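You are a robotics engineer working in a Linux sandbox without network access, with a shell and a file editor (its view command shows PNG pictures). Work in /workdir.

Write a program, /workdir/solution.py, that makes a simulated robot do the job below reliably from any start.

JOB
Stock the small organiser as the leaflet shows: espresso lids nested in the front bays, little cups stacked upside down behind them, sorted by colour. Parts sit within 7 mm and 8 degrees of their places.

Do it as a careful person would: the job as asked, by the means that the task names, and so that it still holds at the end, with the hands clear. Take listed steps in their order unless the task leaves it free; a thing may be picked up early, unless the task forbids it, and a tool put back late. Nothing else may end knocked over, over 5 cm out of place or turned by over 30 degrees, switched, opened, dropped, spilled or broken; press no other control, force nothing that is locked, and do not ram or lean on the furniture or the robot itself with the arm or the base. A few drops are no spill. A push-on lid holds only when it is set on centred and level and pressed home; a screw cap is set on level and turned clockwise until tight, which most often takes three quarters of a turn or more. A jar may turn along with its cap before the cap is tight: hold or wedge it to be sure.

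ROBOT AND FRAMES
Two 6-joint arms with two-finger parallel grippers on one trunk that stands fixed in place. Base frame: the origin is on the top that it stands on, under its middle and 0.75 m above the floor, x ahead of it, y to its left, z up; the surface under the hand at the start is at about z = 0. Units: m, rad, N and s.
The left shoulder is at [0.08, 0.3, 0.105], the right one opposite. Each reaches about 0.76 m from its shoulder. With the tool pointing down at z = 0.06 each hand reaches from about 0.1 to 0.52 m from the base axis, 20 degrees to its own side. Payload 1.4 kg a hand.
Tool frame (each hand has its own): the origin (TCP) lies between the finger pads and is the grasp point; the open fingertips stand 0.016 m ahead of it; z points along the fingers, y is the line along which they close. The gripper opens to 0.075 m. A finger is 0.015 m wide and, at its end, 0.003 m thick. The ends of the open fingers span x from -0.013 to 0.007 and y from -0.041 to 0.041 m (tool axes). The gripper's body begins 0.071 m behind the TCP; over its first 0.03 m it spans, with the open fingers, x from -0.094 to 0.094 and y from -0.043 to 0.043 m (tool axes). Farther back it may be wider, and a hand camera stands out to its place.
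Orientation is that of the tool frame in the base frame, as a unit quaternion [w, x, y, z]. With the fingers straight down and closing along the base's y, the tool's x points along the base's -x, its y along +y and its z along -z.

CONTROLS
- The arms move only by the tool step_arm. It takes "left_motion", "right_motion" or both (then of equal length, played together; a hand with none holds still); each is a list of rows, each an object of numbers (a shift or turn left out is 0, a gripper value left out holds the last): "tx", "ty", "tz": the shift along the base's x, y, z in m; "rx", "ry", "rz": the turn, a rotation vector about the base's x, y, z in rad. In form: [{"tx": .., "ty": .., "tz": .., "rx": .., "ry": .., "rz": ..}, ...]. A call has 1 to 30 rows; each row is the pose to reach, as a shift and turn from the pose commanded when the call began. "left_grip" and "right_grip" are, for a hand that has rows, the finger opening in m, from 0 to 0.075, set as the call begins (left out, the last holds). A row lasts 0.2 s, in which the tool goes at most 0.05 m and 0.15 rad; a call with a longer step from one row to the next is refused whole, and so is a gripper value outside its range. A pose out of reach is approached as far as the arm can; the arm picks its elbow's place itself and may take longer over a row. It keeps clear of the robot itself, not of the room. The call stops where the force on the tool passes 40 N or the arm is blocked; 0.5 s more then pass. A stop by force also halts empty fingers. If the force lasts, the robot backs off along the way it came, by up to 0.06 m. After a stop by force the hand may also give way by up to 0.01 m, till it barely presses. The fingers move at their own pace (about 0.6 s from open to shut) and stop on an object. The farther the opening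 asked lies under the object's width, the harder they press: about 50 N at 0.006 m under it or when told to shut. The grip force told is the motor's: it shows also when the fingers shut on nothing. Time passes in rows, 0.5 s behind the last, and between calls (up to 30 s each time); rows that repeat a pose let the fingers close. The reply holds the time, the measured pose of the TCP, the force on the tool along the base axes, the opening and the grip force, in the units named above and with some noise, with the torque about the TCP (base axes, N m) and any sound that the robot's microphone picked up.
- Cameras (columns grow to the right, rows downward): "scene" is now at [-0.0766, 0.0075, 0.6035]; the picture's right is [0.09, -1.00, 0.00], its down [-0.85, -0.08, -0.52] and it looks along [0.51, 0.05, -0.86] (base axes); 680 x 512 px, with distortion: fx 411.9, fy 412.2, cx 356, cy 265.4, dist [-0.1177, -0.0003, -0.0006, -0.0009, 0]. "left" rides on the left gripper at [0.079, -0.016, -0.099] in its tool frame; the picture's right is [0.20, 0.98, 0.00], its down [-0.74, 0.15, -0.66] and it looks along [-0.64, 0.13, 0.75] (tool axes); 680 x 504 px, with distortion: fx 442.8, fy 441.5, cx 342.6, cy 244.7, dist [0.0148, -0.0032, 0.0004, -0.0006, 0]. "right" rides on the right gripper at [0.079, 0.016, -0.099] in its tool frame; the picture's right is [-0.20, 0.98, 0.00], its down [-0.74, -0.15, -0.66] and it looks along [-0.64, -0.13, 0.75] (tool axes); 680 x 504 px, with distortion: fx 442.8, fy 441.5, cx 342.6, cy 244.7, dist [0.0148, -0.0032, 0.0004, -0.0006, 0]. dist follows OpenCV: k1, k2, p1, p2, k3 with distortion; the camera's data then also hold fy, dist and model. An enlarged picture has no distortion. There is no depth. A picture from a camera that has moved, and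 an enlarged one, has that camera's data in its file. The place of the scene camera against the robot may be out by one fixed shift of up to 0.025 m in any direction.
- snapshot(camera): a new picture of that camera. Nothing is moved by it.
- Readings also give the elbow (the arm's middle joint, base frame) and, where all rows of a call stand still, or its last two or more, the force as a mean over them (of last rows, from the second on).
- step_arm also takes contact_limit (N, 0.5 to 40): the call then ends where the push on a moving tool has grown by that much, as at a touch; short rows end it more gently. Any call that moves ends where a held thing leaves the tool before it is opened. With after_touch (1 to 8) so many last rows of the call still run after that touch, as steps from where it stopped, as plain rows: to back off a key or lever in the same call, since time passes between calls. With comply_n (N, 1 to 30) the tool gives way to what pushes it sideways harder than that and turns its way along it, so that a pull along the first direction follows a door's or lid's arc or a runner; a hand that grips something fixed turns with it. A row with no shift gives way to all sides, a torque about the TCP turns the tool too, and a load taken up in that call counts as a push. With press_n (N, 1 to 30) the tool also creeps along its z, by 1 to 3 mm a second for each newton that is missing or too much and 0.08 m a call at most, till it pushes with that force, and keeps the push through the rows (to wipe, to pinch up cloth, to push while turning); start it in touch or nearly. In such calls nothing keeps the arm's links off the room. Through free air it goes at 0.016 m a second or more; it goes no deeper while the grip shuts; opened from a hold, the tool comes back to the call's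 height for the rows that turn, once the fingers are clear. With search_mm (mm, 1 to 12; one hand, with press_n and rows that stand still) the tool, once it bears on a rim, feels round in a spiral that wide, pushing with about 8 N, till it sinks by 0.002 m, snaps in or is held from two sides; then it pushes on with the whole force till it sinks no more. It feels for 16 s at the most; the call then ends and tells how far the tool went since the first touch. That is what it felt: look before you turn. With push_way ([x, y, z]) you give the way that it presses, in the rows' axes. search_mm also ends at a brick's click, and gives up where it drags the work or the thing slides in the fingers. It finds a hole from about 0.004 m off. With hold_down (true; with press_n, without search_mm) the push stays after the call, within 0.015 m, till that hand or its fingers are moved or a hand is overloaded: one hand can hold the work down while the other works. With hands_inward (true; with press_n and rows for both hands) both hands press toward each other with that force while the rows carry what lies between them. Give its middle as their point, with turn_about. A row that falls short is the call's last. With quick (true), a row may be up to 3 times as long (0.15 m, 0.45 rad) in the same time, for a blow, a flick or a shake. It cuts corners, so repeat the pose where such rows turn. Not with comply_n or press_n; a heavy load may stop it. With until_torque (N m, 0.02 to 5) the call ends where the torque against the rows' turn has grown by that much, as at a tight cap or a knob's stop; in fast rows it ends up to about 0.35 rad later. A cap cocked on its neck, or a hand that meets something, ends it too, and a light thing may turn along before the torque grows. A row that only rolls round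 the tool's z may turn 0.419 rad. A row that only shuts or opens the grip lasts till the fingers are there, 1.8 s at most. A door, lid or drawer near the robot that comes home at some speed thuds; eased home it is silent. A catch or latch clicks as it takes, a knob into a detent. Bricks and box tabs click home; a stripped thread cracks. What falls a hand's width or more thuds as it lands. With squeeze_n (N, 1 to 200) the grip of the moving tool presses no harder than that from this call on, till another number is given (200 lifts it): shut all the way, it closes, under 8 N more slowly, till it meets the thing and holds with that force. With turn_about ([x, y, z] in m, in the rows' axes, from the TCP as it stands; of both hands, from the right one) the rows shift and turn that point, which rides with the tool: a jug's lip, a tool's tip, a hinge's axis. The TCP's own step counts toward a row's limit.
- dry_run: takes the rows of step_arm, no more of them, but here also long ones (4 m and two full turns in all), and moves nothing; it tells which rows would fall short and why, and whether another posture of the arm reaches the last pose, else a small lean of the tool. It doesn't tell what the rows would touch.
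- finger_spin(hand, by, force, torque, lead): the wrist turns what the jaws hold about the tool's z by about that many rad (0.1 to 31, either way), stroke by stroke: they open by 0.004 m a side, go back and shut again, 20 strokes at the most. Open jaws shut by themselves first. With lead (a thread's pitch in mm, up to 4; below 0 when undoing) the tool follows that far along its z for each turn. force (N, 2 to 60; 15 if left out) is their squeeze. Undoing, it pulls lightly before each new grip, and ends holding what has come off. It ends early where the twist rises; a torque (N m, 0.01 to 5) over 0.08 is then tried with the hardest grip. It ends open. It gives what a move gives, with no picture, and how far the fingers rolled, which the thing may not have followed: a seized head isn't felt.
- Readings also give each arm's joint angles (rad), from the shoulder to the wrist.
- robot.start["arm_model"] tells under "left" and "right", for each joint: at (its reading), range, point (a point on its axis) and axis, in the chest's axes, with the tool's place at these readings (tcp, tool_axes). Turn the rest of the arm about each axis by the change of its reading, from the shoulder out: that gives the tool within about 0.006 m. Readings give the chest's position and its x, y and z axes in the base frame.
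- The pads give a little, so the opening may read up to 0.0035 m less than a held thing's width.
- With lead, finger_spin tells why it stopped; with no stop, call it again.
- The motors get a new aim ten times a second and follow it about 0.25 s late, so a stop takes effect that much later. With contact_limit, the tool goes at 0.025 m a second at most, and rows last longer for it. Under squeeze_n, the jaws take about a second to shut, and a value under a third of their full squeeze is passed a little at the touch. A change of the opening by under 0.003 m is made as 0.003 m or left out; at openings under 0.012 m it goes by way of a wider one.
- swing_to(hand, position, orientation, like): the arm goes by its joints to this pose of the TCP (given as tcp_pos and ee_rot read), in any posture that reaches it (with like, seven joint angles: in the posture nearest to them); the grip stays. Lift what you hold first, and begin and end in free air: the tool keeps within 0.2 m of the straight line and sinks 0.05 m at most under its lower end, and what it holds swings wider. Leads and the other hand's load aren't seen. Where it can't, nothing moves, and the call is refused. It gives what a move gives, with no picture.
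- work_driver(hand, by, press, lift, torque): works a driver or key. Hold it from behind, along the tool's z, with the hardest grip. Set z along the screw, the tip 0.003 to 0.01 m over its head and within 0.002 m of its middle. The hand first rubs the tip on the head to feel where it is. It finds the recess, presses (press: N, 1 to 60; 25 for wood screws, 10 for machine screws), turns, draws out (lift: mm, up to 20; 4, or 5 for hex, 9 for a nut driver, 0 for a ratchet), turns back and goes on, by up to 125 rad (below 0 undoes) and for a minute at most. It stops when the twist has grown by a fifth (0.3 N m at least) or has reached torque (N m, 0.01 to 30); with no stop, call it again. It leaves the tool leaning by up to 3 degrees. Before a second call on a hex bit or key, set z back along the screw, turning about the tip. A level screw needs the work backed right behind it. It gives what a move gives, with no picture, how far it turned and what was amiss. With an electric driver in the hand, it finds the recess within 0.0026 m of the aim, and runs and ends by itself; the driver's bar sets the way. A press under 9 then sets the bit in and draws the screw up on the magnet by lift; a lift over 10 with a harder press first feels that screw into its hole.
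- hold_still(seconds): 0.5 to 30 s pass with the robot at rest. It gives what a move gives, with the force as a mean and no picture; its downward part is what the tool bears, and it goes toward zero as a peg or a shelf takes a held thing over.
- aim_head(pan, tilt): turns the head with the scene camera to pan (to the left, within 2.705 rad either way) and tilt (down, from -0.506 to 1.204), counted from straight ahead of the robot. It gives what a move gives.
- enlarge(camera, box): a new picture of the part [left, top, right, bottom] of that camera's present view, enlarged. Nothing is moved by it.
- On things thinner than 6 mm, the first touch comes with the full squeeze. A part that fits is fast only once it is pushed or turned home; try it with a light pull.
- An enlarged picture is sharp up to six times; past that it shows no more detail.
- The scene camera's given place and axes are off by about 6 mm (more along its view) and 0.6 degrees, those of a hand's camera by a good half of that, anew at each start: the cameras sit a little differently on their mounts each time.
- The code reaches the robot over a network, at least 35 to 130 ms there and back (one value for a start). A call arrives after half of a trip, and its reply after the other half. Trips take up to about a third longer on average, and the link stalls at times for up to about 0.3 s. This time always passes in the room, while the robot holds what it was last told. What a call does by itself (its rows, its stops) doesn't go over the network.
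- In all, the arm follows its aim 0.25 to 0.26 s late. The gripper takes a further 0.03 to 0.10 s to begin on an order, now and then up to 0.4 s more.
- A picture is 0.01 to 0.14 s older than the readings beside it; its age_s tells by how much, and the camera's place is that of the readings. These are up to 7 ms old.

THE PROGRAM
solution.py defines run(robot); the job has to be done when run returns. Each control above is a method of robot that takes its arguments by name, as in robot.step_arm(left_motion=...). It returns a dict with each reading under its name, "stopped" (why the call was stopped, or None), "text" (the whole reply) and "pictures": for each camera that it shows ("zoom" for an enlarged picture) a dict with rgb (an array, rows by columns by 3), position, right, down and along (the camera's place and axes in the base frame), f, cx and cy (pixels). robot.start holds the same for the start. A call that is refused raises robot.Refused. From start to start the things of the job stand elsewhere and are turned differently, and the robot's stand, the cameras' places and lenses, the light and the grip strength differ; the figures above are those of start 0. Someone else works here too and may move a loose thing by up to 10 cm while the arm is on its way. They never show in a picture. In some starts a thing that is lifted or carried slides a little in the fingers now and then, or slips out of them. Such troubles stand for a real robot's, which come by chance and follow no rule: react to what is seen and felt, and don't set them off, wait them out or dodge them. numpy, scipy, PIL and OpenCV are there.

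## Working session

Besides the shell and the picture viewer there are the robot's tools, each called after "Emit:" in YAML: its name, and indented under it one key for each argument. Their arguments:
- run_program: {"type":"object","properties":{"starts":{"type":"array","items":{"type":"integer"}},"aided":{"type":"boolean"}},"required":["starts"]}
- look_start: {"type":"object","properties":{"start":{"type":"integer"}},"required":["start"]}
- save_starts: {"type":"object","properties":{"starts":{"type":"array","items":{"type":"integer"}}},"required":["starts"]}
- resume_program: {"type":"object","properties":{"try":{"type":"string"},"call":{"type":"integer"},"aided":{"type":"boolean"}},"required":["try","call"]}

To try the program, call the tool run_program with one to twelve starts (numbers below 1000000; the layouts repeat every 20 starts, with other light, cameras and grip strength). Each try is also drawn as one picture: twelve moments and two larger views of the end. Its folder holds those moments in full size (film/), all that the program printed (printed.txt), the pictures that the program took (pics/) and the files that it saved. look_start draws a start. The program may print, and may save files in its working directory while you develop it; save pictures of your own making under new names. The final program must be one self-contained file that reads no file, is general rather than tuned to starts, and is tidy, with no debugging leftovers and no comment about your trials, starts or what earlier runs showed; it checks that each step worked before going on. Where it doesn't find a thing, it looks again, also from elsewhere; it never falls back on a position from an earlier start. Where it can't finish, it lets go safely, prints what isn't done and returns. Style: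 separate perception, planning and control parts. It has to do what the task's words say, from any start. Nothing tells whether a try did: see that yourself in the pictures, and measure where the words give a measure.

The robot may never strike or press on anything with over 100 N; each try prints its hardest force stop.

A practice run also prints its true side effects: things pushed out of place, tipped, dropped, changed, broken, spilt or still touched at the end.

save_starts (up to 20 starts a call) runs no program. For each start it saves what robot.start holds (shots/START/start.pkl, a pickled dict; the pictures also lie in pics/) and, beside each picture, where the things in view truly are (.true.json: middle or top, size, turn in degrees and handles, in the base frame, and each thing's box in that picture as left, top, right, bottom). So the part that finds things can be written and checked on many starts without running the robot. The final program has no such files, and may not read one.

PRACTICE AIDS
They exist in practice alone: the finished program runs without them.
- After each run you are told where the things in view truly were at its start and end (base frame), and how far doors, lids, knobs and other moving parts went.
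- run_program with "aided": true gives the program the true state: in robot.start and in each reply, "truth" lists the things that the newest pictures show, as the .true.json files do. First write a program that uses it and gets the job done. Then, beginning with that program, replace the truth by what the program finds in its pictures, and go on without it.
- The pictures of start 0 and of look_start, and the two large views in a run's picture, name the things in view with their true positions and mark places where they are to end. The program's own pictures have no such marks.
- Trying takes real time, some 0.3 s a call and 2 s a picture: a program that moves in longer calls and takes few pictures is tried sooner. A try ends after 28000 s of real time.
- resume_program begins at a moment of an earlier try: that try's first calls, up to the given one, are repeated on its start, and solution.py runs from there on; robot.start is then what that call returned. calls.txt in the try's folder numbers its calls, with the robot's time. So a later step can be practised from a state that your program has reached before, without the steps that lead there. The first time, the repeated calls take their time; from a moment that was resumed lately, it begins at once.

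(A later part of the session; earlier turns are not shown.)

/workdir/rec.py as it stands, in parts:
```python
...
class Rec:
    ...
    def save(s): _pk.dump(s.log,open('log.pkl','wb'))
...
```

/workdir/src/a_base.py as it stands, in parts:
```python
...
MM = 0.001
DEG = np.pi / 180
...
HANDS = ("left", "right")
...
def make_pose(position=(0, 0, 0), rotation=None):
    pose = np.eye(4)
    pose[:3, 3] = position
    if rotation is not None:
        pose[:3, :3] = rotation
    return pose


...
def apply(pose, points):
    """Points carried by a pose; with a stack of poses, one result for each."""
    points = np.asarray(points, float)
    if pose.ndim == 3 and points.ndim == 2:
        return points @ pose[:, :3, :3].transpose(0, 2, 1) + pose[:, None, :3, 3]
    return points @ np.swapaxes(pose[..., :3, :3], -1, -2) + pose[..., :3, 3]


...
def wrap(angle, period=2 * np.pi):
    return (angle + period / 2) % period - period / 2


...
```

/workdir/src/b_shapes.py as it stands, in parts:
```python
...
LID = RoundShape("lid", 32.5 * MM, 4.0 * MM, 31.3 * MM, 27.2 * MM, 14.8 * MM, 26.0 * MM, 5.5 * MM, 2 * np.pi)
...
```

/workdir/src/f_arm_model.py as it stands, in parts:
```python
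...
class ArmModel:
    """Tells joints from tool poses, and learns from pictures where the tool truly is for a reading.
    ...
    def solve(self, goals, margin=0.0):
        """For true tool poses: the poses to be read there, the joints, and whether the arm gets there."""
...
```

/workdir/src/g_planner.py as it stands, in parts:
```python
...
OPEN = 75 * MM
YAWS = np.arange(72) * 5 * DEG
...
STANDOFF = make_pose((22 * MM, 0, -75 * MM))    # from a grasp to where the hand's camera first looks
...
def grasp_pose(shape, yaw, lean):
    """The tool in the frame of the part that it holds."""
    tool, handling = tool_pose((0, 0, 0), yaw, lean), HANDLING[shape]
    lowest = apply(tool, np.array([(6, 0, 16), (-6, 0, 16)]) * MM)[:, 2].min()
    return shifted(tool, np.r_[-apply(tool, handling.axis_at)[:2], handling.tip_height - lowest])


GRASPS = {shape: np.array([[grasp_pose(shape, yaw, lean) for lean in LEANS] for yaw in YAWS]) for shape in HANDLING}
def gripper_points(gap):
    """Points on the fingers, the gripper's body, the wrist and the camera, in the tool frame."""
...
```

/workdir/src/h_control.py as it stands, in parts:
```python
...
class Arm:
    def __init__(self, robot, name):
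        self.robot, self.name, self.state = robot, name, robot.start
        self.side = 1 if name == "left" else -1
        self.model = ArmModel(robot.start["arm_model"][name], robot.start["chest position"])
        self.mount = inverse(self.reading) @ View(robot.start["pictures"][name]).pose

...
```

Emit:
run_program:
  starts: [1]
  aided: true

```text
start 1: the program ran to its end; ended at 19 s after 133 calls; force stops 0; side effects: none; picture: runs/009_start1/film.png
truly, at the start (base frame, m): small organiser middle [0.282, 0.025, 0.033], turned -90.0 degrees; little paper cup middle [0.397, -0.138, 0.031], turned -115.0 degrees; little paper cup middle [0.387, 0.283, 0.031], turned -45.0 degrees; little paper cup middle [0.392, 0.187, 0.031], turned -65.0 degrees; little paper cup middle [0.391, -0.23, 0.031], turned 4.0 degrees; espresso lid middle [0.177, -0.14, 0.008], turned -70.0 degrees; espresso lid middle [0.282, -0.23, 0.008], turned 33.0 degrees; espresso lid middle [0.289, 0.283, 0.008], turned 116.0 degrees; espresso lid middle [0.187, 0.189, 0.008], turned -164.0 degrees; espresso lid middle [0.295, 0.189, 0.008], turned -130.0 degrees; espresso lid middle [0.176, 0.293, 0.008], turned -56.0 degrees; espresso lid middle [0.299, -0.138, 0.008], turned 36.0 degrees; paper cup middle [0.34, -0.42, 0.065], turned -70.0 degrees; paper cup middle [0.476, 0.387, 0.157], turned 157.0 degrees; paper cup middle [0.476, 0.387, 0.173], turned 112.0 degrees; cup lid middle [0.296, 0.387, 0.041], turned 120.0 degrees
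truly, at the end (base frame, m): small organiser middle [0.282, 0.025, 0.033], turned -90.0 degrees; little paper cup middle [0.397, -0.138, 0.031], turned -115.0 degrees; little paper cup middle [0.387, 0.283, 0.031], turned -45.0 degrees; little paper cup middle [0.392, 0.187, 0.031], turned -65.0 degrees; little paper cup middle [0.391, -0.23, 0.031], turned 4.0 degrees; espresso lid middle [0.177, -0.14, 0.008], turned -70.0 degrees; espresso lid middle [0.282, -0.23, 0.008], turned 33.0 degrees; espresso lid middle [0.289, 0.283, 0.008], turned 116.0 degrees; espresso lid middle [0.187, 0.189, 0.008], turned -164.0 degrees; espresso lid middle [0.295, 0.189, 0.008], turned -130.0 degrees; espresso lid middle [0.176, 0.293, 0.008], turned -56.0 degrees; espresso lid middle [0.299, -0.138, 0.008], turned 36.0 degrees; cup lid middle [0.296, 0.387, 0.041], turned 120.0 degrees; teaspoon middle [0.105, -0.5, 0.007], turned -82.0 degrees; cup lid middle [0.296, 0.387, 0.035], turned 30.0 degrees; mug middle [0.185, -0.595, 0.048], turned -110.0 degrees
th the tool turned by [0.367, 0.367, 0.07] rad about the base axes)", 'truth': [{'name': 'small organiser', 'centre': [0.282, 0.025, 0.033], 'size': [0.201, 0.157, 0.066], 'yaw': -90.0, 'tilt': 0, 'foot_top_z': [0.0, 0.066]}, {'name': 'little paper cup', 'centre': [0.397, -0.138, 0.031], 'size': [0.062, 0.062, 0.062], 'yaw': -115.0, 'tilt': 0, 'foot_top_z': [0.0, 0.062]}, {'name': 'little paper cup', 'centre': [0.387, 0.283, 0.031], 'size': [0.062, 0.062, 0.062], 'yaw': -45.0, 'tilt': 0, 'foot_top_z': [0.0, 0.062]}, {'name': 'little paper cup', 'centre': [0.392, 0.187, 0.031], 'size': [0.062, 0.062, 0.062], 'yaw': -65.0, 'tilt': 0, 'foot_top_z': [0.0, 0.062]}, {'name': 'little paper cup', 'centre': [0.391, -0.23, 0.031],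 'size': [0.062, 0.062, 0.062], 'yaw': 4.0, 'tilt': 0, 'foot_top_z': [0.0, 0.062]}, {'name': 'espresso lid', 'centre': [0.177, -0.14, 0.008], 'size': [0.065, 0.065, 0.015], 'yaw': -70.0, 'tilt': 0, 'foot_top_z': [0.0, 0.015]}, {'name': 'espresso lid', 'centre': [0.282, -0.23, 0.008], 'size': [0.065, 0.065, 0.015], 'yaw': 33.0, 'tilt': 0, 'foot_top_z': [0.0, 0.015]}, {'name': 'espresso lid', 'centre': [0.289, 0.283, 0.008], 'size': [0.065, 0.065, 0.015], 'yaw': 116.0, 'tilt': 0, 'foot_top_z': [0.0, 0.015]}, {'name': 'espresso lid', 'centre': [0.187, 0.189, 0.008], 'size': [0.065, 0.065, 0.015], 'yaw': -164.0, 'tilt': 0, 'foot_top_z': [0.0, 0.015]}, {'name': 'espresso lid', 'centre': [0.295, 0.189, 0.008], 'size': [0.065, 0.065, 0.015], 'yaw': -130.0, 'tilt': 0, 'foot_top_z': [0.0, 0.015]}, {'name': 'espresso lid', 'centre': [0.176, 0.293, 0.008], 'size': [0.065, 0.065, 0.015], 'yaw': -56.0, 'tilt': 0, 'foot_top_z': [0.0, 0.015]}, {'name': 'espresso lid', 'centre': [0.299, -0.138, 0.008], 'size': [0.065, 0.065, 0.015], 'yaw': 36.0, 'tilt': 0, 'foot_top_z': [0.0, 0.015]}, {'name': 'cup lid', 'centre': [0.296, 0.387, 0.041], 'size': [0.095, 0.095, 0.017], 'yaw': 120.0, 'tilt': 0, 'foot_top_z': [0.033, 0.05]}, {'name': 'teaspoon', 'centre': [0.105, -0.5, 0.007], 'size': [0.14, 0.029, 0.014], 'yaw': -82.0, 'tilt': 0, 'foot_top_z': [0.0, 0.014], 'handles': [[0.102, -0.481, 0.007]]}, {'name': 'mug', 'centre': [0.185, -0.595, 0.048], 'size': [0.116, 0.078, 0.095], 'yaw': -110.0, 'tilt': 0, 'foot_top_z': [0.0, 0.095], 'handles': [[0.167, -0.645, 0.056]]}, {'name': 'sponge', 'centre': [-0.015, -0.47, 0.016], 'corners': [[0.034, -0.448, 0.003], [-0.054, -0.433, 0.003], [-0.064, -0.492, 0.017], [0.024, -0.507, 0.029]], 'top_z': 0.032}], 'pictures': {}}
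```

```bash
cd /workdir; cat > t7.py <<'E'
from dev import *
out=pickle.load(open('runs/009_start1/dry.pkl','rb'))
print(out[0][3].keys())
st=pickle.load(open('runs/009_start1/log.pkl','rb'))[0][2]
m=ArmModel(st['arm_model']['left'],st['chest position'])
for place,yi,li,rep in out:
    G=make_pose(place)@GRASPS[LID][yi,li]; p=np.vstack([apply(G,gripper_points(OPEN)),apply(G@STANDOFF,gripper_points(OPEN))])
    j=m.solve(G[None])[1][0]
    print(place[:2],li,'%4.0f'%(wrap(YAWS[yi])/DEG),'foot %3.0f post %3.0f'%(np.linalg.norm(p[:,:2]-m.foot,axis=1).min()/MM,np.linalg.norm(p[:,:2],axis=1).min()/MM),j,rep['text'][:130].replace('\n',' '))
E
python3 t7.py | cut -c1-210 | awk 'NR==1||NR%1==0' | head -75; python3 -c "
import pickle
o=pickle.load(open('/workdir/runs/009_start1/dry.pkl','rb')); print(o[0][3]['text'])"
```

```text
dict_keys(['stopped', 'text', 'left hand would fall short', 'truth', 'pictures'])
(0.173, 0.297) 0    0 foot   5 post 259 [ 0.02 -0.61  2.66  0.91  1.57  0.02] left hand would fall short: row 5, 6, 7, 8, 9 (row 5: the arm would meet the robot's body; short by 0.008 m and 0.0 rad; no clear 
(0.173, 0.297) 0   15 foot   6 post 221 [-0.01 -0.61  2.66  0.92  1.61  0.25] left hand would fall short: row 8, 9 (row 8: the arm would meet the robot's body; short by 0.031 m and 0.0 rad; no clear posture r
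(0.173, 0.297) 0   30 foot  22 post 192 [-0.03 -0.61  2.66  0.93  1.65  0.48] left hand would fall short: row 7, 8, 9 (row 7: the arm would meet the robot's body; short by 0.012 m and 0.052 rad; no clear post
(0.173, 0.297) 0   45 foot  29 post 179 [-0.06 -0.61  2.66  0.96  1.69  0.72] left hand would fall short: row 6, 7, 8, 9 (row 6: the arm would meet the robot's body; short by 0.004 m and 0.035 rad; another po
(0.173, 0.297) 0   60 foot  34 post 183 [-0.08 -0.61  2.66  0.99  1.71  0.96] left hand would fall short: row 6, 7, 8, 9 (row 6: the arm would meet the robot's body; short by 0.005 m and 0.052 rad; no clear p
(0.173, 0.297) 0   75 foot  44 post 179 [-0.09 -0.62  2.66  1.04  1.73  1.21] left hand would fall short: row 7, 8, 9 (row 7: the arm would meet the robot's body; short by 0.011 m and 0.175 rad; no clear post
(0.173, 0.297) 0   90 foot  48 post 192 [-0.1  -0.62  2.66  1.08  1.74  1.47] left hand would fall short: row 8, 9 (row 8: the arm would meet the robot's body; short by 0.058 m and 0.052 rad; no clear posture
(0.173, 0.297) 0 -105 foot  45 post 256 [ 0.15 -0.62  2.66  1.12  1.4  -1.68] left hand would fall short: row 8, 9 (row 8: the arm would meet the robot's body; short by 0.059 m and 0.035 rad; no clear posture
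(0.173, 0.297) 0  -90 foot  48 post 252 [ 0.15 -0.62  2.66  1.07  1.4  -1.42] left hand would fall short: row 7, 8, 9 (row 7: the arm would meet the robot's body; short by 0.003 m and 0.07 rad; no clear postu
(0.173, 0.297) 0  -75 foot  43 post 257 [ 0.14 -0.62  2.66  1.03  1.41 -1.16] left hand would fall short: row 7, 8, 9 (row 7: the arm would meet the robot's body; short by 0.011 m and 0.175 rad; no clear post
(0.173, 0.297) 0  -60 foot  31 post 269 [ 0.13 -0.61  2.66  0.99  1.43 -0.91] left hand would fall short: row 6, 7, 8, 9 (row 6: the arm would meet the robot's body; short by 0.005 m and 0.052 rad; no clear p
(0.173, 0.297) 0  -45 foot  31 post 272 [ 0.1  -0.61  2.66  0.95  1.46 -0.67] left hand would fall short: row 6, 7, 8, 9 (row 6: the arm would meet the robot's body; short by 0.005 m and 0.035 rad; no clear p
(0.173, 0.297) 0  -30 foot  18 post 278 [ 0.08 -0.61  2.66  0.93  1.5  -0.44] left hand would fall short: row 6, 7, 8, 9 (row 6: the arm would meet the robot's body; short by 0.004 m and 0.017 rad; no clear p
(0.173, 0.297) 0  -15 foot  12 post 269 [ 0.05 -0.61  2.66  0.92  1.53 -0.21] left hand would fall short: row 5, 6, 7, 8, 9 (row 5: the arm would meet the robot's body; short by 0.009 m and 0.017 rad; no clea
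(0.173, 0.297) 2    0 foot   3 post 246 [ 0.04 -0.99  2.78  0.93  1.59  0.03] left hand would fall short: row 4, 5, 6, 7, 8, 9 (row 4: the arm would meet the robot's body; short by 0.016 m and 0.017 rad; no c
(0.173, 0.297) 2   15 foot   6 post 210 [ 0.13 -0.97  2.78  0.94  1.73  0.37] left hand would fall short: row 6, 7, 8, 9 (row 6: the arm would meet the robot's body; short by 0.014 m and 0.052 rad; no clear p
(0.173, 0.297) 2   30 foot  10 post 167 [ 0.22 -0.9   2.76  0.97  1.85  0.7 ] left hand would fall short: row 5, 6, 7, 8, 9 (row 5: the arm would meet the robot's body; short by 0.006 m and 0.035 rad; no clea
(0.173, 0.297) 2   45 foot  20 post 145 [ 0.27 -0.82  2.73  1.01  1.93  1.02] left hand would fall short: row 5, 6, 7, 8, 9 (row 5: the arm would meet the robot's body; short by 0.006 m and 0.035 rad; no clea
(0.173, 0.297) 2   60 foot  35 post 147 [ 0.3  -0.72  2.7   1.06  1.98  1.33] left hand would fall short: row 6, 7, 8, 9 (row 6: the arm would meet the robot's body; short by 0.013 m and 0.157 rad; no clear p
(0.173, 0.297) 2  -60 foot  31 post 279 [-0.25 -0.74  2.71  1.05  1.17 -1.27] left hand would fall short: row 6, 7, 8, 9 (row 6: the arm would meet the robot's body; short by 0.015 m and 0.175 rad; no clear p
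(0.173, 0.297) 2  -45 foot  14 post 277 [-0.21 -0.84  2.74  1.    1.22 -0.95] left hand would fall short: row 5, 6, 7, 8, 9 (row 5: the arm would meet the robot's body; short by 0.008 m and 0.052 rad; no clea
(0.173, 0.297) 2  -30 foot   9 post 278 [-0.15 -0.92  2.76  0.96  1.31 -0.63] left hand would fall short: row 5, 6, 7, 8, 9 (row 5: the arm would meet the robot's body; short by 0.007 m and 0.035 rad; no clea
(0.173, 0.297) 2  -15 foot   5 post 266 [-0.06 -0.97  2.78  0.94  1.44 -0.3 ] left hand would fall short: row 4, 5, 6, 7, 8, 9 (row 4: the arm would meet the robot's body; short by 0.011 m and 0.035 rad; no c
(0.2, 0.297) 0    0 foot   4 post 262 [ 0.02 -0.46  2.6   0.83  1.57  0.02] left hand would fall short: row 6, 7, 8, 9 (row 6: the arm would meet the robot's body; short by 0.011 m and 0.0 rad; no clear pos
(0.2, 0.297) 0   15 foot   8 post 226 [-0.   -0.46  2.6   0.84  1.61  0.25] left hand would fall short: row 8, 9 (row 8: the arm would meet the robot's body; short by 0.005 m and 0.0 rad; no clear posture r
(0.2, 0.297) 0   30 foot  35 post 201 [-0.03 -0.46  2.6   0.85  1.65  0.49] every row is in reach
(0.2, 0.297) 0   45 foot  56 post 194 [-0.05 -0.47  2.6   0.88  1.69  0.73] every row is in reach
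(0.2, 0.297) 0   60 foot  59 post 197 [-0.06 -0.47  2.6   0.92  1.72  0.98] every row is in reach
(0.2, 0.297) 0   75 foot  71 post 195 [-0.07 -0.47  2.6   0.96  1.74  1.23] every row is in reach
(0.2, 0.297) 0   90 foot  75 post 212 [-0.08 -0.47  2.6   1.    1.74  1.49] every row is in reach
(0.2, 0.297) 0  105 foot  69 post 244 [-0.08 -0.47  2.6   1.05  1.74  1.76] every row is in reach
(0.2, 0.297) 0 -105 foot  71 post 268 [ 0.12 -0.47  2.6   1.04  1.4  -1.71] every row is in reach
(0.2, 0.297) 0  -90 foot  75 post 267 [ 0.12 -0.47  2.6   1.    1.4  -1.45] every row is in reach
(0.2, 0.297) 0  -75 foot  70 post 273 [ 0.12 -0.47  2.6   0.95  1.41 -1.19] every row is in reach
(0.2, 0.297) 0  -60 foot  57 post 284 [ 0.1  -0.47  2.6   0.91  1.43 -0.94] every row is in reach
(0.2, 0.297) 0  -45 foot  57 post 288 [ 0.09 -0.47  2.6   0.88  1.46 -0.69] every row is in reach
(0.2, 0.297) 0  -30 foot  30 post 292 [ 0.07 -0.46  2.6   0.85  1.49 -0.45] left hand would fall short: row 8, 9 (row 8: the arm would meet the robot's body; short by 0.055 m and 0.0 rad; no clear posture r
(0.2, 0.297) 0  -15 foot   8 post 280 [ 0.04 -0.46  2.6   0.84  1.53 -0.22] left hand would fall short: row 6, 7, 8, 9 (row 6: the arm would meet the robot's body; short by 0.012 m and 0.035 rad; no clear p
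(0.2, 0.297) 2    0 foot   6 post 257 [ 0.03 -0.81  2.75  0.78  1.58  0.03] left hand would fall short: row 4, 5, 6, 7, 8, 9 (row 4: the arm would meet the robot's body; short by 0.009 m and 0.017 rad; no c
(0.2, 0.297) 2   15 foot   3 post 210 [ 0.1  -0.79  2.74  0.8   1.72  0.33] left hand would fall short: row 7, 8, 9 (row 7: the arm would meet the robot's body; short by 0.005 m and 0.017 rad; no clear post
(0.2, 0.297) 2   30 foot  28 post 173 [ 0.17 -0.74  2.72  0.83  1.83  0.65] left hand would fall short: row 7, 8 (row 7: the arm would meet the robot's body; short by 0.012 m and 0.087 rad; another posture 
(0.2, 0.297) 2   45 foot  36 post 158 [ 0.21 -0.67  2.69  0.88  1.92  0.96] left hand would fall short: row 7, 8, 9 (row 7: the arm would meet the robot's body; short by 0.013 m and 0.14 rad; another postur
(0.2, 0.297) 2   60 foot  57 post 161 [ 0.24 -0.58  2.65  0.94  1.97  1.26] left hand would fall short: row 7, 8, 9 (row 7: the arm would meet the robot's body; short by 0.003 m and 0.052 rad; another postu
(0.2, 0.297) 2   75 foot  71 post 162 [ 0.25 -0.49  2.61  1.01  1.99  1.56] every row is in reach
(0.2, 0.297) 2  -75 foot  69 post 290 [-0.21 -0.51  2.62  1.    1.15 -1.51] every row is in reach
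(0.2, 0.297) 2  -60 foot  55 post 295 [-0.19 -0.59  2.66  0.93  1.18 -1.21] left hand would fall short: row 7, 8, 9 (row 7: the arm would meet the robot's body; short by 0.006 m and 0.087 rad; another postu
(0.2, 0.297) 2  -45 foot  34 post 291 [-0.16 -0.68  2.7   0.87  1.23 -0.91] left hand would fall short: row 6, 7, 8, 9 (row 6: the arm would meet the robot's body; short by 0.004 m and 0.035 rad; another po
(0.2, 0.297) 2  -30 foot  24 post 292 [-0.11 -0.75  2.73  0.82  1.33 -0.59] left hand would fall short: row 7, 8, 9 (row 7: the arm would meet the robot's body; short by 0.013 m and 0.087 rad; no clear post
(0.2, 0.297) 2  -15 foot   6 post 274 [-0.05 -0.8   2.75  0.79  1.45 -0.28] left hand would fall short: row 4, 5, 6, 7, 8, 9 (row 4: the arm would meet the robot's body; short by 0.009 m and 0.017 rad; no c
(0.13, 0.08) 0    0 foot 155 post  42 [ 1.21 -0.07  2.31  0.83  1.73  1.2 ] every row is in reach
(0.13, 0.08) 0   15 foot 165 post   7 [ 1.2  -0.07  2.31  0.88  1.74  1.46] every row is in reach
(0.13, 0.08) 0   30 foot 161 post   9 [ 1.2  -0.07  2.32  0.92  1.74  1.73] every row is in reach
(0.13, 0.08) 0 -180 foot 158 post  61 [ 1.32 -0.07  2.32  0.94  1.4  -1.82] left hand would fall short: row 7, 8, 9 (row 7: joint 6 at its end (1 is at the shoulder); short by 0.018 m and 2.059 rad; another
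(0.13, 0.08) 0 -165 foot 165 post  66 [ 1.32 -0.07  2.32  0.89  1.4  -1.56] every row is in reach
(0.13, 0.08) 0 -150 foot 160 post  73 [ 1.32 -0.07  2.31  0.85  1.4  -1.29] every row is in reach
(0.13, 0.08) 0 -135 foot 149 post  69 [ 1.32 -0.07  2.31  0.81  1.42 -1.03] every row is in reach
(0.13, 0.08) 0 -120 foot 133 post  61 [ 1.31 -0.06  2.31  0.77  1.45 -0.78] every row is in reach
(0.13, 0.08) 0 -105 foot  93 post  67 [ 1.29 -0.06  2.31  0.74  1.48 -0.53] every row is in reach
(0.13, 0.08) 0  -90 foot  68 post  79 [ 1.28 -0.06  2.31  0.72  1.52 -0.29] every row is in reach
(0.13, 0.08) 0  -75 foot  71 post  81 [ 1.26 -0.06  2.31  0.72  1.56 -0.04] every row is in reach
(0.13, 0.08) 0  -60 foot  66 post  87 [ 1.25 -0.06  2.31  0.72  1.61  0.2 ] every row is in reach
(0.13, 0.08) 0  -45 foot  81 post  83 [ 1.24 -0.06  2.31  0.73  1.65  0.44] every row is in reach
(0.13, 0.08) 0  -30 foot 118 post  71 [ 1.22 -0.06  2.31  0.76  1.68  0.69] every row is in reach
(0.13, 0.08) 0  -15 foot 147 post  68 [ 1.21 -0.07  2.31  0.79  1.71  0.94] every row is in reach
(0.13, 0.08) 2    0 foot 155 post  39 [ 1.4  -0.12  2.36  0.82  1.98  1.38] every row is in reach
(0.13, 0.08) 2   15 foot 165 post   6 [ 1.4  -0.05  2.3   0.93  1.99  1.67] left hand would fall short: row 7, 8, 9 (row 7: the arm would meet the robot's body; short by 0.037 m and 0.087 rad; no clear post
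(0.13, 0.08) 2 -165 foot 165 post  94 [ 1.13 -0.03  2.28  0.97  1.16 -1.77] every row is in reach
(0.13, 0.08) 2 -150 foot 160 post 100 [ 1.13 -0.09  2.34  0.86  1.15 -1.49] every row is in reach
(0.13, 0.08) 2 -135 foot 141 post  96 [ 1.13 -0.16  2.4   0.75  1.18 -1.19] every row is in reach
(0.13, 0.08) 2 -120 foot 124 post  86 [ 1.15 -0.22  2.46  0.65  1.24 -0.9 ] every row is in reach
(0.13, 0.08) 2 -105 foot  87 post  83 [ 1.18 -0.27  2.5   0.57  1.32 -0.61] every row is in reach
(0.13, 0.08) 2  -90 foot  40 post  89 [ 1.21 -0.3   2.53  0.52  1.43 -0.33] left hand would fall short: row 7 (row 7: the arm would meet the robot's body; short by 0.015 m and 0.105 rad; another posture of 
(0.13, 0.08) 2  -75 foot  36 post  87 [ 1.25 -0.31  2.54  0.5   1.55 -0.05] left hand would fall short: row 6, 7, 8 (row 6: the arm would meet the robot's body; short by 0.017 m and 0.087 rad; another postu
(0.13, 0.08) 2  -60 foot  31 post  87 [ 1.3  -0.31  2.53  0.51  1.67  0.23] every row is in reach
left hand would fall short: row 5, 6, 7, 8, 9 (row 5: the arm would meet the robot's body; short by 0.008 m and 0.0 rad; no clear posture reaches the last pose from here; it does with the tool turned by [0.367, 0.367, 0.07] rad about the base axes)
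```

```bash
cd /workdir; python3 t7.py | cut -c1-170 | tail -n +76; python3 -c "
import pickle
o=pickle.load(open('/workdir/runs/009_start1/dry.pkl','rb'))
for k in (3,6,7,8): print(o[k][3]['text'])"; cat > t8.py <<'E'
from dev import *
st=pickle.load(open('runs/009_start1/log.pkl','rb'))[0][2]
for h in HANDS:
  m=ArmModel(st['arm_model'][h],st['chest position'])
  for lean in (-31,-24,-17,-10,0,10,17,24,31,38,45):
    G=np.array([make_pose((0.173,0.297,0))@grasp_pose(LID,y,lean*DEG) for y in YAWS])
    _,j,ok=m.solve(G,0.06); ok2=m.solve(G@STANDOFF,0.06)[2]
    d=np.linalg.norm(apply(G,gripper_points(OPEN))[...,:2]-(0.06,0.3),axis=2).min(1)
    print(h,lean,' '.join('%.0f(%.0f)%s'%(wrap(y)/DEG,x/MM,'' if o2 else '*') for y,x,o,o2 in zip(YAWS,d,ok,ok2) if o and x>35))
E
python3 t8.py
```

```text
(0.13, 0.08) 2  -45 foot  69 post  83 [ 1.33 -0.28  2.51  0.55  1.78  0.51] every row is in reach
(0.13, 0.08) 2  -30 foot 118 post  69 [ 1.36 -0.24  2.47  0.62  1.88  0.8 ] every row is in reach
(0.13, 0.08) 2  -15 foot 134 post  48 [ 1.39 -0.18  2.42  0.71  1.95  1.09] every row is in reach
(0.11, 0.0) 0    0 foot 234 post   2 [1.36 0.2  2.02 0.88 1.74 1.36] left hand would fall short: row 7, 8, 9 (row 7: the arm would meet the robot's body; short by 0.038 m
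(0.11, 0.0) 0   15 foot 237 post  10 [1.36 0.2  2.02 0.92 1.75 1.62] every row is in reach
(0.11, 0.0) 0   30 foot 231 post  17 [1.36 0.2  2.03 0.97 1.74 1.89] every row is in reach
(0.11, 0.0) 0 -180 foot 235 post  30 [ 1.45  0.2   2.02  0.94  1.4  -1.69] left hand would fall short: row 7, 8, 9 (row 7: joint 6 at its end (1 is at the shoulder); shor
(0.11, 0.0) 0 -165 foot 237 post  27 [ 1.45  0.2   2.02  0.89  1.4  -1.43] left hand would fall short: row 9 (row 9: the arm would meet the robot's body; short by 0.019 m
(0.11, 0.0) 0 -150 foot 226 post  18 [ 1.45  0.2   2.02  0.85  1.41 -1.16] left hand would fall short: row 9 (row 9: the arm would meet the robot's body; short by 0.027 m
(0.11, 0.0) 0 -135 foot 210 post  33 [ 1.44  0.21  2.02  0.81  1.43 -0.91] left hand would fall short: row 9 (row 9: the arm would meet the robot's body; short by 0.026 m
(0.11, 0.0) 0 -120 foot 172 post  36 [ 1.43  0.21  2.02  0.78  1.46 -0.65] left hand would fall short: row 9 (row 9: the arm would meet the robot's body; short by 0.004 m
(0.11, 0.0) 0 -105 foot 146 post  41 [ 1.42  0.21  2.02  0.75  1.5  -0.4 ] every row is in reach
(0.11, 0.0) 0  -90 foot 140 post  44 [ 1.41  0.21  2.02  0.74  1.54 -0.16] every row is in reach
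(0.11, 0.0) 0  -75 foot 143 post  41 [1.4  0.21 2.02 0.74 1.59 0.09] every row is in reach
(0.11, 0.0) 0  -60 foot 142 post  30 [1.39 0.21 2.02 0.75 1.63 0.34] every row is in reach
(0.11, 0.0) 0  -45 foot 164 post  27 [1.38 0.21 2.02 0.77 1.67 0.59] every row is in reach
(0.11, 0.0) 0  -30 foot 200 post  17 [1.37 0.21 2.02 0.8  1.7  0.84] every row is in reach
(0.11, 0.0) 0  -15 foot 223 post  10 [1.36 0.2  2.02 0.84 1.73 1.1 ] left hand would fall short: row 7, 8, 9 (row 7: the arm would meet the robot's body; short by 0.025 m
(0.11, 0.0) 2    0 foot 235 post   2 [1.51 0.19 2.05 0.88 1.99 1.5 ] left hand would fall short: row 6, 7, 8, 9 (row 6: the arm would meet the robot's body; short by 0.01
(0.11, 0.0) 2   15 foot 238 post   4 [1.51 0.25 1.98 1.01 1.98 1.79] left hand would fall short: row 9 (row 9: the arm would meet the robot's body; short by 0.006 m and 0
(0.11, 0.0) 2 -165 foot 237 post  54 [ 1.3   0.2   2.03  0.91  1.15 -1.58] every row is in reach
(0.11, 0.0) 2 -150 foot 220 post  44 [ 1.3   0.14  2.1   0.78  1.17 -1.29] every row is in reach
(0.11, 0.0) 2 -135 foot 202 post  41 [ 1.32  0.09  2.17  0.66  1.21 -1.  ] every row is in reach
(0.11, 0.0) 2 -120 foot 160 post  50 [ 1.33  0.04  2.23  0.56  1.29 -0.72] every row is in reach
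(0.11, 0.0) 2 -105 foot 119 post  44 [ 1.36  0.01  2.27  0.49  1.38 -0.44] every row is in reach
(0.11, 0.0) 2  -90 foot 104 post  46 [ 1.39 -0.01  2.29  0.45  1.5  -0.17] every row is in reach
(0.11, 0.0) 2  -75 foot 107 post  42 [ 1.42 -0.01  2.29  0.44  1.61  0.1 ] every row is in reach
(0.11, 0.0) 2  -60 foot 112 post  31 [1.45 0.01 2.27 0.47 1.73 0.37] every row is in reach
(0.11, 0.0) 2  -45 foot 148 post  17 [1.47 0.03 2.24 0.54 1.83 0.64] every row is in reach
(0.11, 0.0) 2  -30 foot 197 post  11 [1.49 0.08 2.19 0.63 1.91 0.92] left hand would fall short: row 7 (row 7: the arm would meet the robot's body; short by 0.006 m and 0
(0.11, 0.0) 2  -15 foot 214 post   4 [1.5  0.13 2.12 0.75 1.97 1.21] left hand would fall short: row 8, 9 (row 8: the arm would meet the robot's body; short by 0.053 m an
(0.15, 0.17) 0    0 foot  74 post 132 [ 0.89 -0.38  2.55  0.86  1.71  0.89] every row is in reach
(0.15, 0.17) 0   15 foot  83 post  92 [ 0.88 -0.38  2.55  0.9   1.73  1.14] every row is in reach
(0.15, 0.17) 0   30 foot  92 post  64 [ 0.88 -0.38  2.55  0.95  1.74  1.4 ] every row is in reach
(0.15, 0.17) 0   45 foot  90 post  68 [ 0.88 -0.38  2.55  0.99  1.74  1.66] every row is in reach
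(0.15, 0.17) 0 -150 foot  92 post 138 [ 1.05 -0.38  2.55  0.97  1.4  -1.56] every row is in reach
(0.15, 0.17) 0 -135 foot  90 post 147 [ 1.05 -0.38  2.55  0.93  1.4  -1.3 ] every row is in reach
(0.15, 0.17) 0 -120 foot  79 post 142 [ 1.04 -0.38  2.55  0.89  1.42 -1.05] every row is in reach
(0.15, 0.17) 0 -105 foot  73 post 135 [ 1.03 -0.38  2.55  0.85  1.45 -0.8 ] every row is in reach
(0.15, 0.17) 0  -90 foot  52 post 138 [ 1.01 -0.38  2.55  0.82  1.48 -0.55] every row is in reach
(0.15, 0.17) 0  -75 foot  17 post 151 [ 0.99 -0.37  2.55  0.8   1.52 -0.31] left hand would fall short: row 7, 8, 9 (row 7: the arm would meet the robot's body; short by 
(0.15, 0.17) 0  -60 foot  13 post 154 [ 0.97 -0.37  2.55  0.79  1.56 -0.07] left hand would fall short: row 6, 7, 8, 9 (row 6: the arm would meet the robot's body; short 
(0.15, 0.17) 0  -45 foot  11 post 161 [ 0.95 -0.37  2.55  0.79  1.6   0.16] left hand would fall short: row 8, 9 (row 8: the arm would meet the robot's body; short by 0.0
(0.15, 0.17) 0  -30 foot  30 post 157 [ 0.93 -0.37  2.55  0.81  1.64  0.4 ] every row is in reach
(0.15, 0.17) 0  -15 foot  64 post 145 [ 0.91 -0.38  2.55  0.83  1.68  0.64] every row is in reach
(0.15, 0.17) 2    0 foot  64 post 121 [ 1.15 -0.52  2.63  0.85  1.95  1.11] every row is in reach
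(0.15, 0.17) 2   15 foot  84 post  88 [ 1.16 -0.44  2.59  0.93  1.98  1.41] every row is in reach
(0.15, 0.17) 2 -135 foot  91 post 174 [ 0.76 -0.39  2.56  0.98  1.15 -1.6 ] every row is in reach
(0.15, 0.17) 2 -120 foot  78 post 169 [ 0.77 -0.47  2.6   0.9   1.17 -1.3 ] every row is in reach
(0.15, 0.17) 2 -105 foot  57 post 160 [ 0.79 -0.55  2.65  0.82  1.21 -1.  ] left hand would fall short: row 7 (row 7: the arm would meet the robot's body; short by 0.004 
(0.15, 0.17) 2  -90 foot  48 post 157 [ 0.83 -0.62  2.68  0.76  1.29 -0.7 ] left hand would fall short: row 7, 8, 9 (row 7: the arm would meet the robot's body; short by 
(0.15, 0.17) 2  -75 foot  16 post 161 [ 0.88 -0.67  2.71  0.72  1.4  -0.39] left hand would fall short: row 5, 6, 7, 8, 9 (row 5: the arm would meet the robot's body; sho
(0.15, 0.17) 2  -60 foot  13 post 161 [ 0.94 -0.7   2.72  0.7   1.53 -0.09] left hand would fall short: row 4, 5, 6, 7, 8, 9 (row 4: the arm would meet the robot's body; 
(0.15, 0.17) 2  -45 foot  10 post 161 [ 1.01 -0.69  2.72  0.71  1.66  0.2 ] left hand would fall short: row 5, 6, 7, 8, 9 (row 5: the arm would meet the robot's body; sho
(0.15, 0.17) 2  -30 foot  30 post 157 [ 1.07 -0.66  2.7   0.74  1.78  0.51] every row is in reach
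(0.15, 0.17) 2  -15 foot  48 post 138 [ 1.12 -0.6   2.67  0.78  1.88  0.81] left hand would fall short: row 7 (row 7: the arm would meet the robot's body; short by 0.008 
left hand would fall short: row 6, 7, 8, 9 (row 6: the arm would meet the robot's body; short by 0.004 m and 0.035 rad; another posture of the arm reaches the last pose)
left hand would fall short: row 8, 9 (row 8: the arm would meet the robot's body; short by 0.058 m and 0.052 rad; no clear posture reaches the last pose from here; it does with the tool turned by [0.0, 0.262, 0.052] rad about the base axes)
left hand would fall short: row 8, 9 (row 8: the arm would meet the robot's body; short by 0.059 m and 0.035 rad; no clear posture reaches the last pose from here; it does with the tool turned by [0.14, 0.506, -0.087] rad about the base axes)
left hand would fall short: row 7, 8, 9 (row 7: the arm would meet the robot's body; short by 0.003 m and 0.07 rad; no clear posture reaches the last pose from here; it does with the tool turned by [0.0, 0.262, -0.052] rad about the base axes)
left -31 
left -24 
left -17 
left -10 
left 0 
left 10 
left 17 
left 24 
left 31 
left 38 
left 45 
right -31 
right -24 
right -17 
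right -10 
right 0 
right 10 
right 17 
right 24 
right 31 
right 38 
right 45 
```

```bash
cd /workdir; sed -i 's/if o and x>35/if o and x>0.035/' t8.py; python3 t8.py | cut -c1-400; python3 - <<'E'
from PIL import Image
im=Image.open('/workdir/runs/008_start1/pics/007_scene.png').crop((0,230,340,512)).resize((1020,846),Image.LANCZOS).point(lambda v:int(255*(v/255)**0.6)); im.save('/workdir/v/a.png')
E
```

```text
left -31 0(83)* 5(83)* 10(82)* 15(79)* 20(75)* 25(72)* 30(70)* 35(68)* 40(66)* 45(65) 50(65) 55(65) 60(66) 65(67) 70(69) 75(72) 80(68) 85(64) 90(60) 95(54) 100(48) 105(43) 110(40) 115(37) -120(35) -115(38) -110(42) -105(46) -100(52) -95(57) -90(63) -85(67) -80(70) -75(70) -70(68) -65(66) -60(65) -55(65) -50(65) -45(65)* -40(67)* -35(69)* -30(71)* -25(74)* -20(77)* -15(81)* -10(83)* -5(83)*
left -24 0(64) 5(65) 10(64) 15(60) 20(56) 25(54) 30(52) 35(51) 40(51) 45(53) 50(55) 55(58) 60(62) 65(66) 70(70) 75(69) 80(65) 85(60) 90(55) 95(50) 100(46) 105(43) 110(41) 115(36) -115(40) -110(42) -105(45) -100(48) -95(53) -90(58) -85(63) -80(68) -75(71) -70(67) -65(63) -60(59) -55(56) -50(53) -45(52) -40(51) -35(52) -30(53) -25(55) -20(58) -15(62) -10(65) -5(64)
left -17 0(46) 5(47) 10(46) 15(42) 20(38) 25(36) 30(36) 35(38) 40(41) 45(45) 50(51) 55(56) 60(61) 65(67) 70(69) 75(65) 80(59) 85(55) 90(51) 95(47) 100(45) 105(44) 110(40) 115(36) -115(38) -110(43) -105(45) -100(46) -95(49) -90(53) -85(57) -80(62) -75(68) -70(69) -65(64) -60(58) -55(53) -50(47) -45(43) -40(39) -35(37) -30(36) -25(37) -20(40) -15(44) -10(48) -5(46)
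left -10 40(37) 45(44) 50(51) 55(57) 60(64) 65(66) 70(62) 75(58) 80(54) 85(50) 90(48) 95(47) 100(47) 105(43) 110(40) 115(38) -120(35) -115(39) -110(42) -105(46) -100(47) -95(47) -90(49) -85(52) -80(56) -75(60) -70(65) -65(65) -60(60) -55(53) -50(47) -45(40)
left 0 40(38) 45(46) 50(51) 55(56) 60(60) 65(56) 70(52) 75(49) 80(48) 85(47) 90(48) 95(48) 100(45) 105(44) 110(41) 115(36) -115(38) -110(44) -105(44) -100(47) -95(49) -90(47) -85(47) -80(49) -75(51) -70(54) -65(58) -60(58) -55(53) -50(49) -45(41)
left 10 40(37) 45(44) 50(52) 55(52) 60(48) 65(46) 70(45) 75(45) 80(46) 85(49) 90(48) 95(47) 100(47) 105(43)* 110(40)* 115(39)* -120(39)* -115(39)* -110(42)* -105(45) -100(47) -95(47) -90(49) -85(47) -80(45) -75(45) -70(45) -65(47) -60(50) -55(54) -50(47) -45(40)
left 17 40(39) 45(45) 50(47) 55(44) 60(42) 65(41) 70(42) 75(44) 80(48) 85(47) 90(48)* 95(48)* 100(45)* 105(44)* -110(43)* -105(44)* -100(47)* -95(48)* -90(47) -85(48) -80(46) -75(43) -70(41) -65(41) -60(43) -55(46) -50(46) -45(42)
left 24 40(37) 45(40) 50(39) 55(37) 60(37) 65(39) 70(42)* 75(46)* 80(46)* 85(48)* 90(48)* 95(47)* -95(47)* -90(49)* -85(47)* -80(46)* -75(43)* -70(40) -65(37) -60(37) -55(38) -50(41) -45(38)
left 31 65(38)* 70(43)* 75(44)* 80(47)* -85(48)* -80(45)* -75(44)* -70(40)* -65(36)*
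left 38 65(40)* -70(40)* -65(36)*
left 45 
right -31 
right -24 
right -17 
right -10 
right 0 
right 10 
right 17 
right 24 
right 31 70(43) 75(44) 80(47) 85(48) 90(48)
right 38 65(40) 70(42) 75(45) 80(46) 85(48) 90(50) 95(53) 100(56) 105(60) 110(63) 115(63) 120(63)
right 45 60(35) 65(38) 70(42) 75(44) 80(47) 85(50) 90(54) 95(58) 100(63) 105(66) 110(69) 115(71) 120(73) 125(76) 130(79)
```

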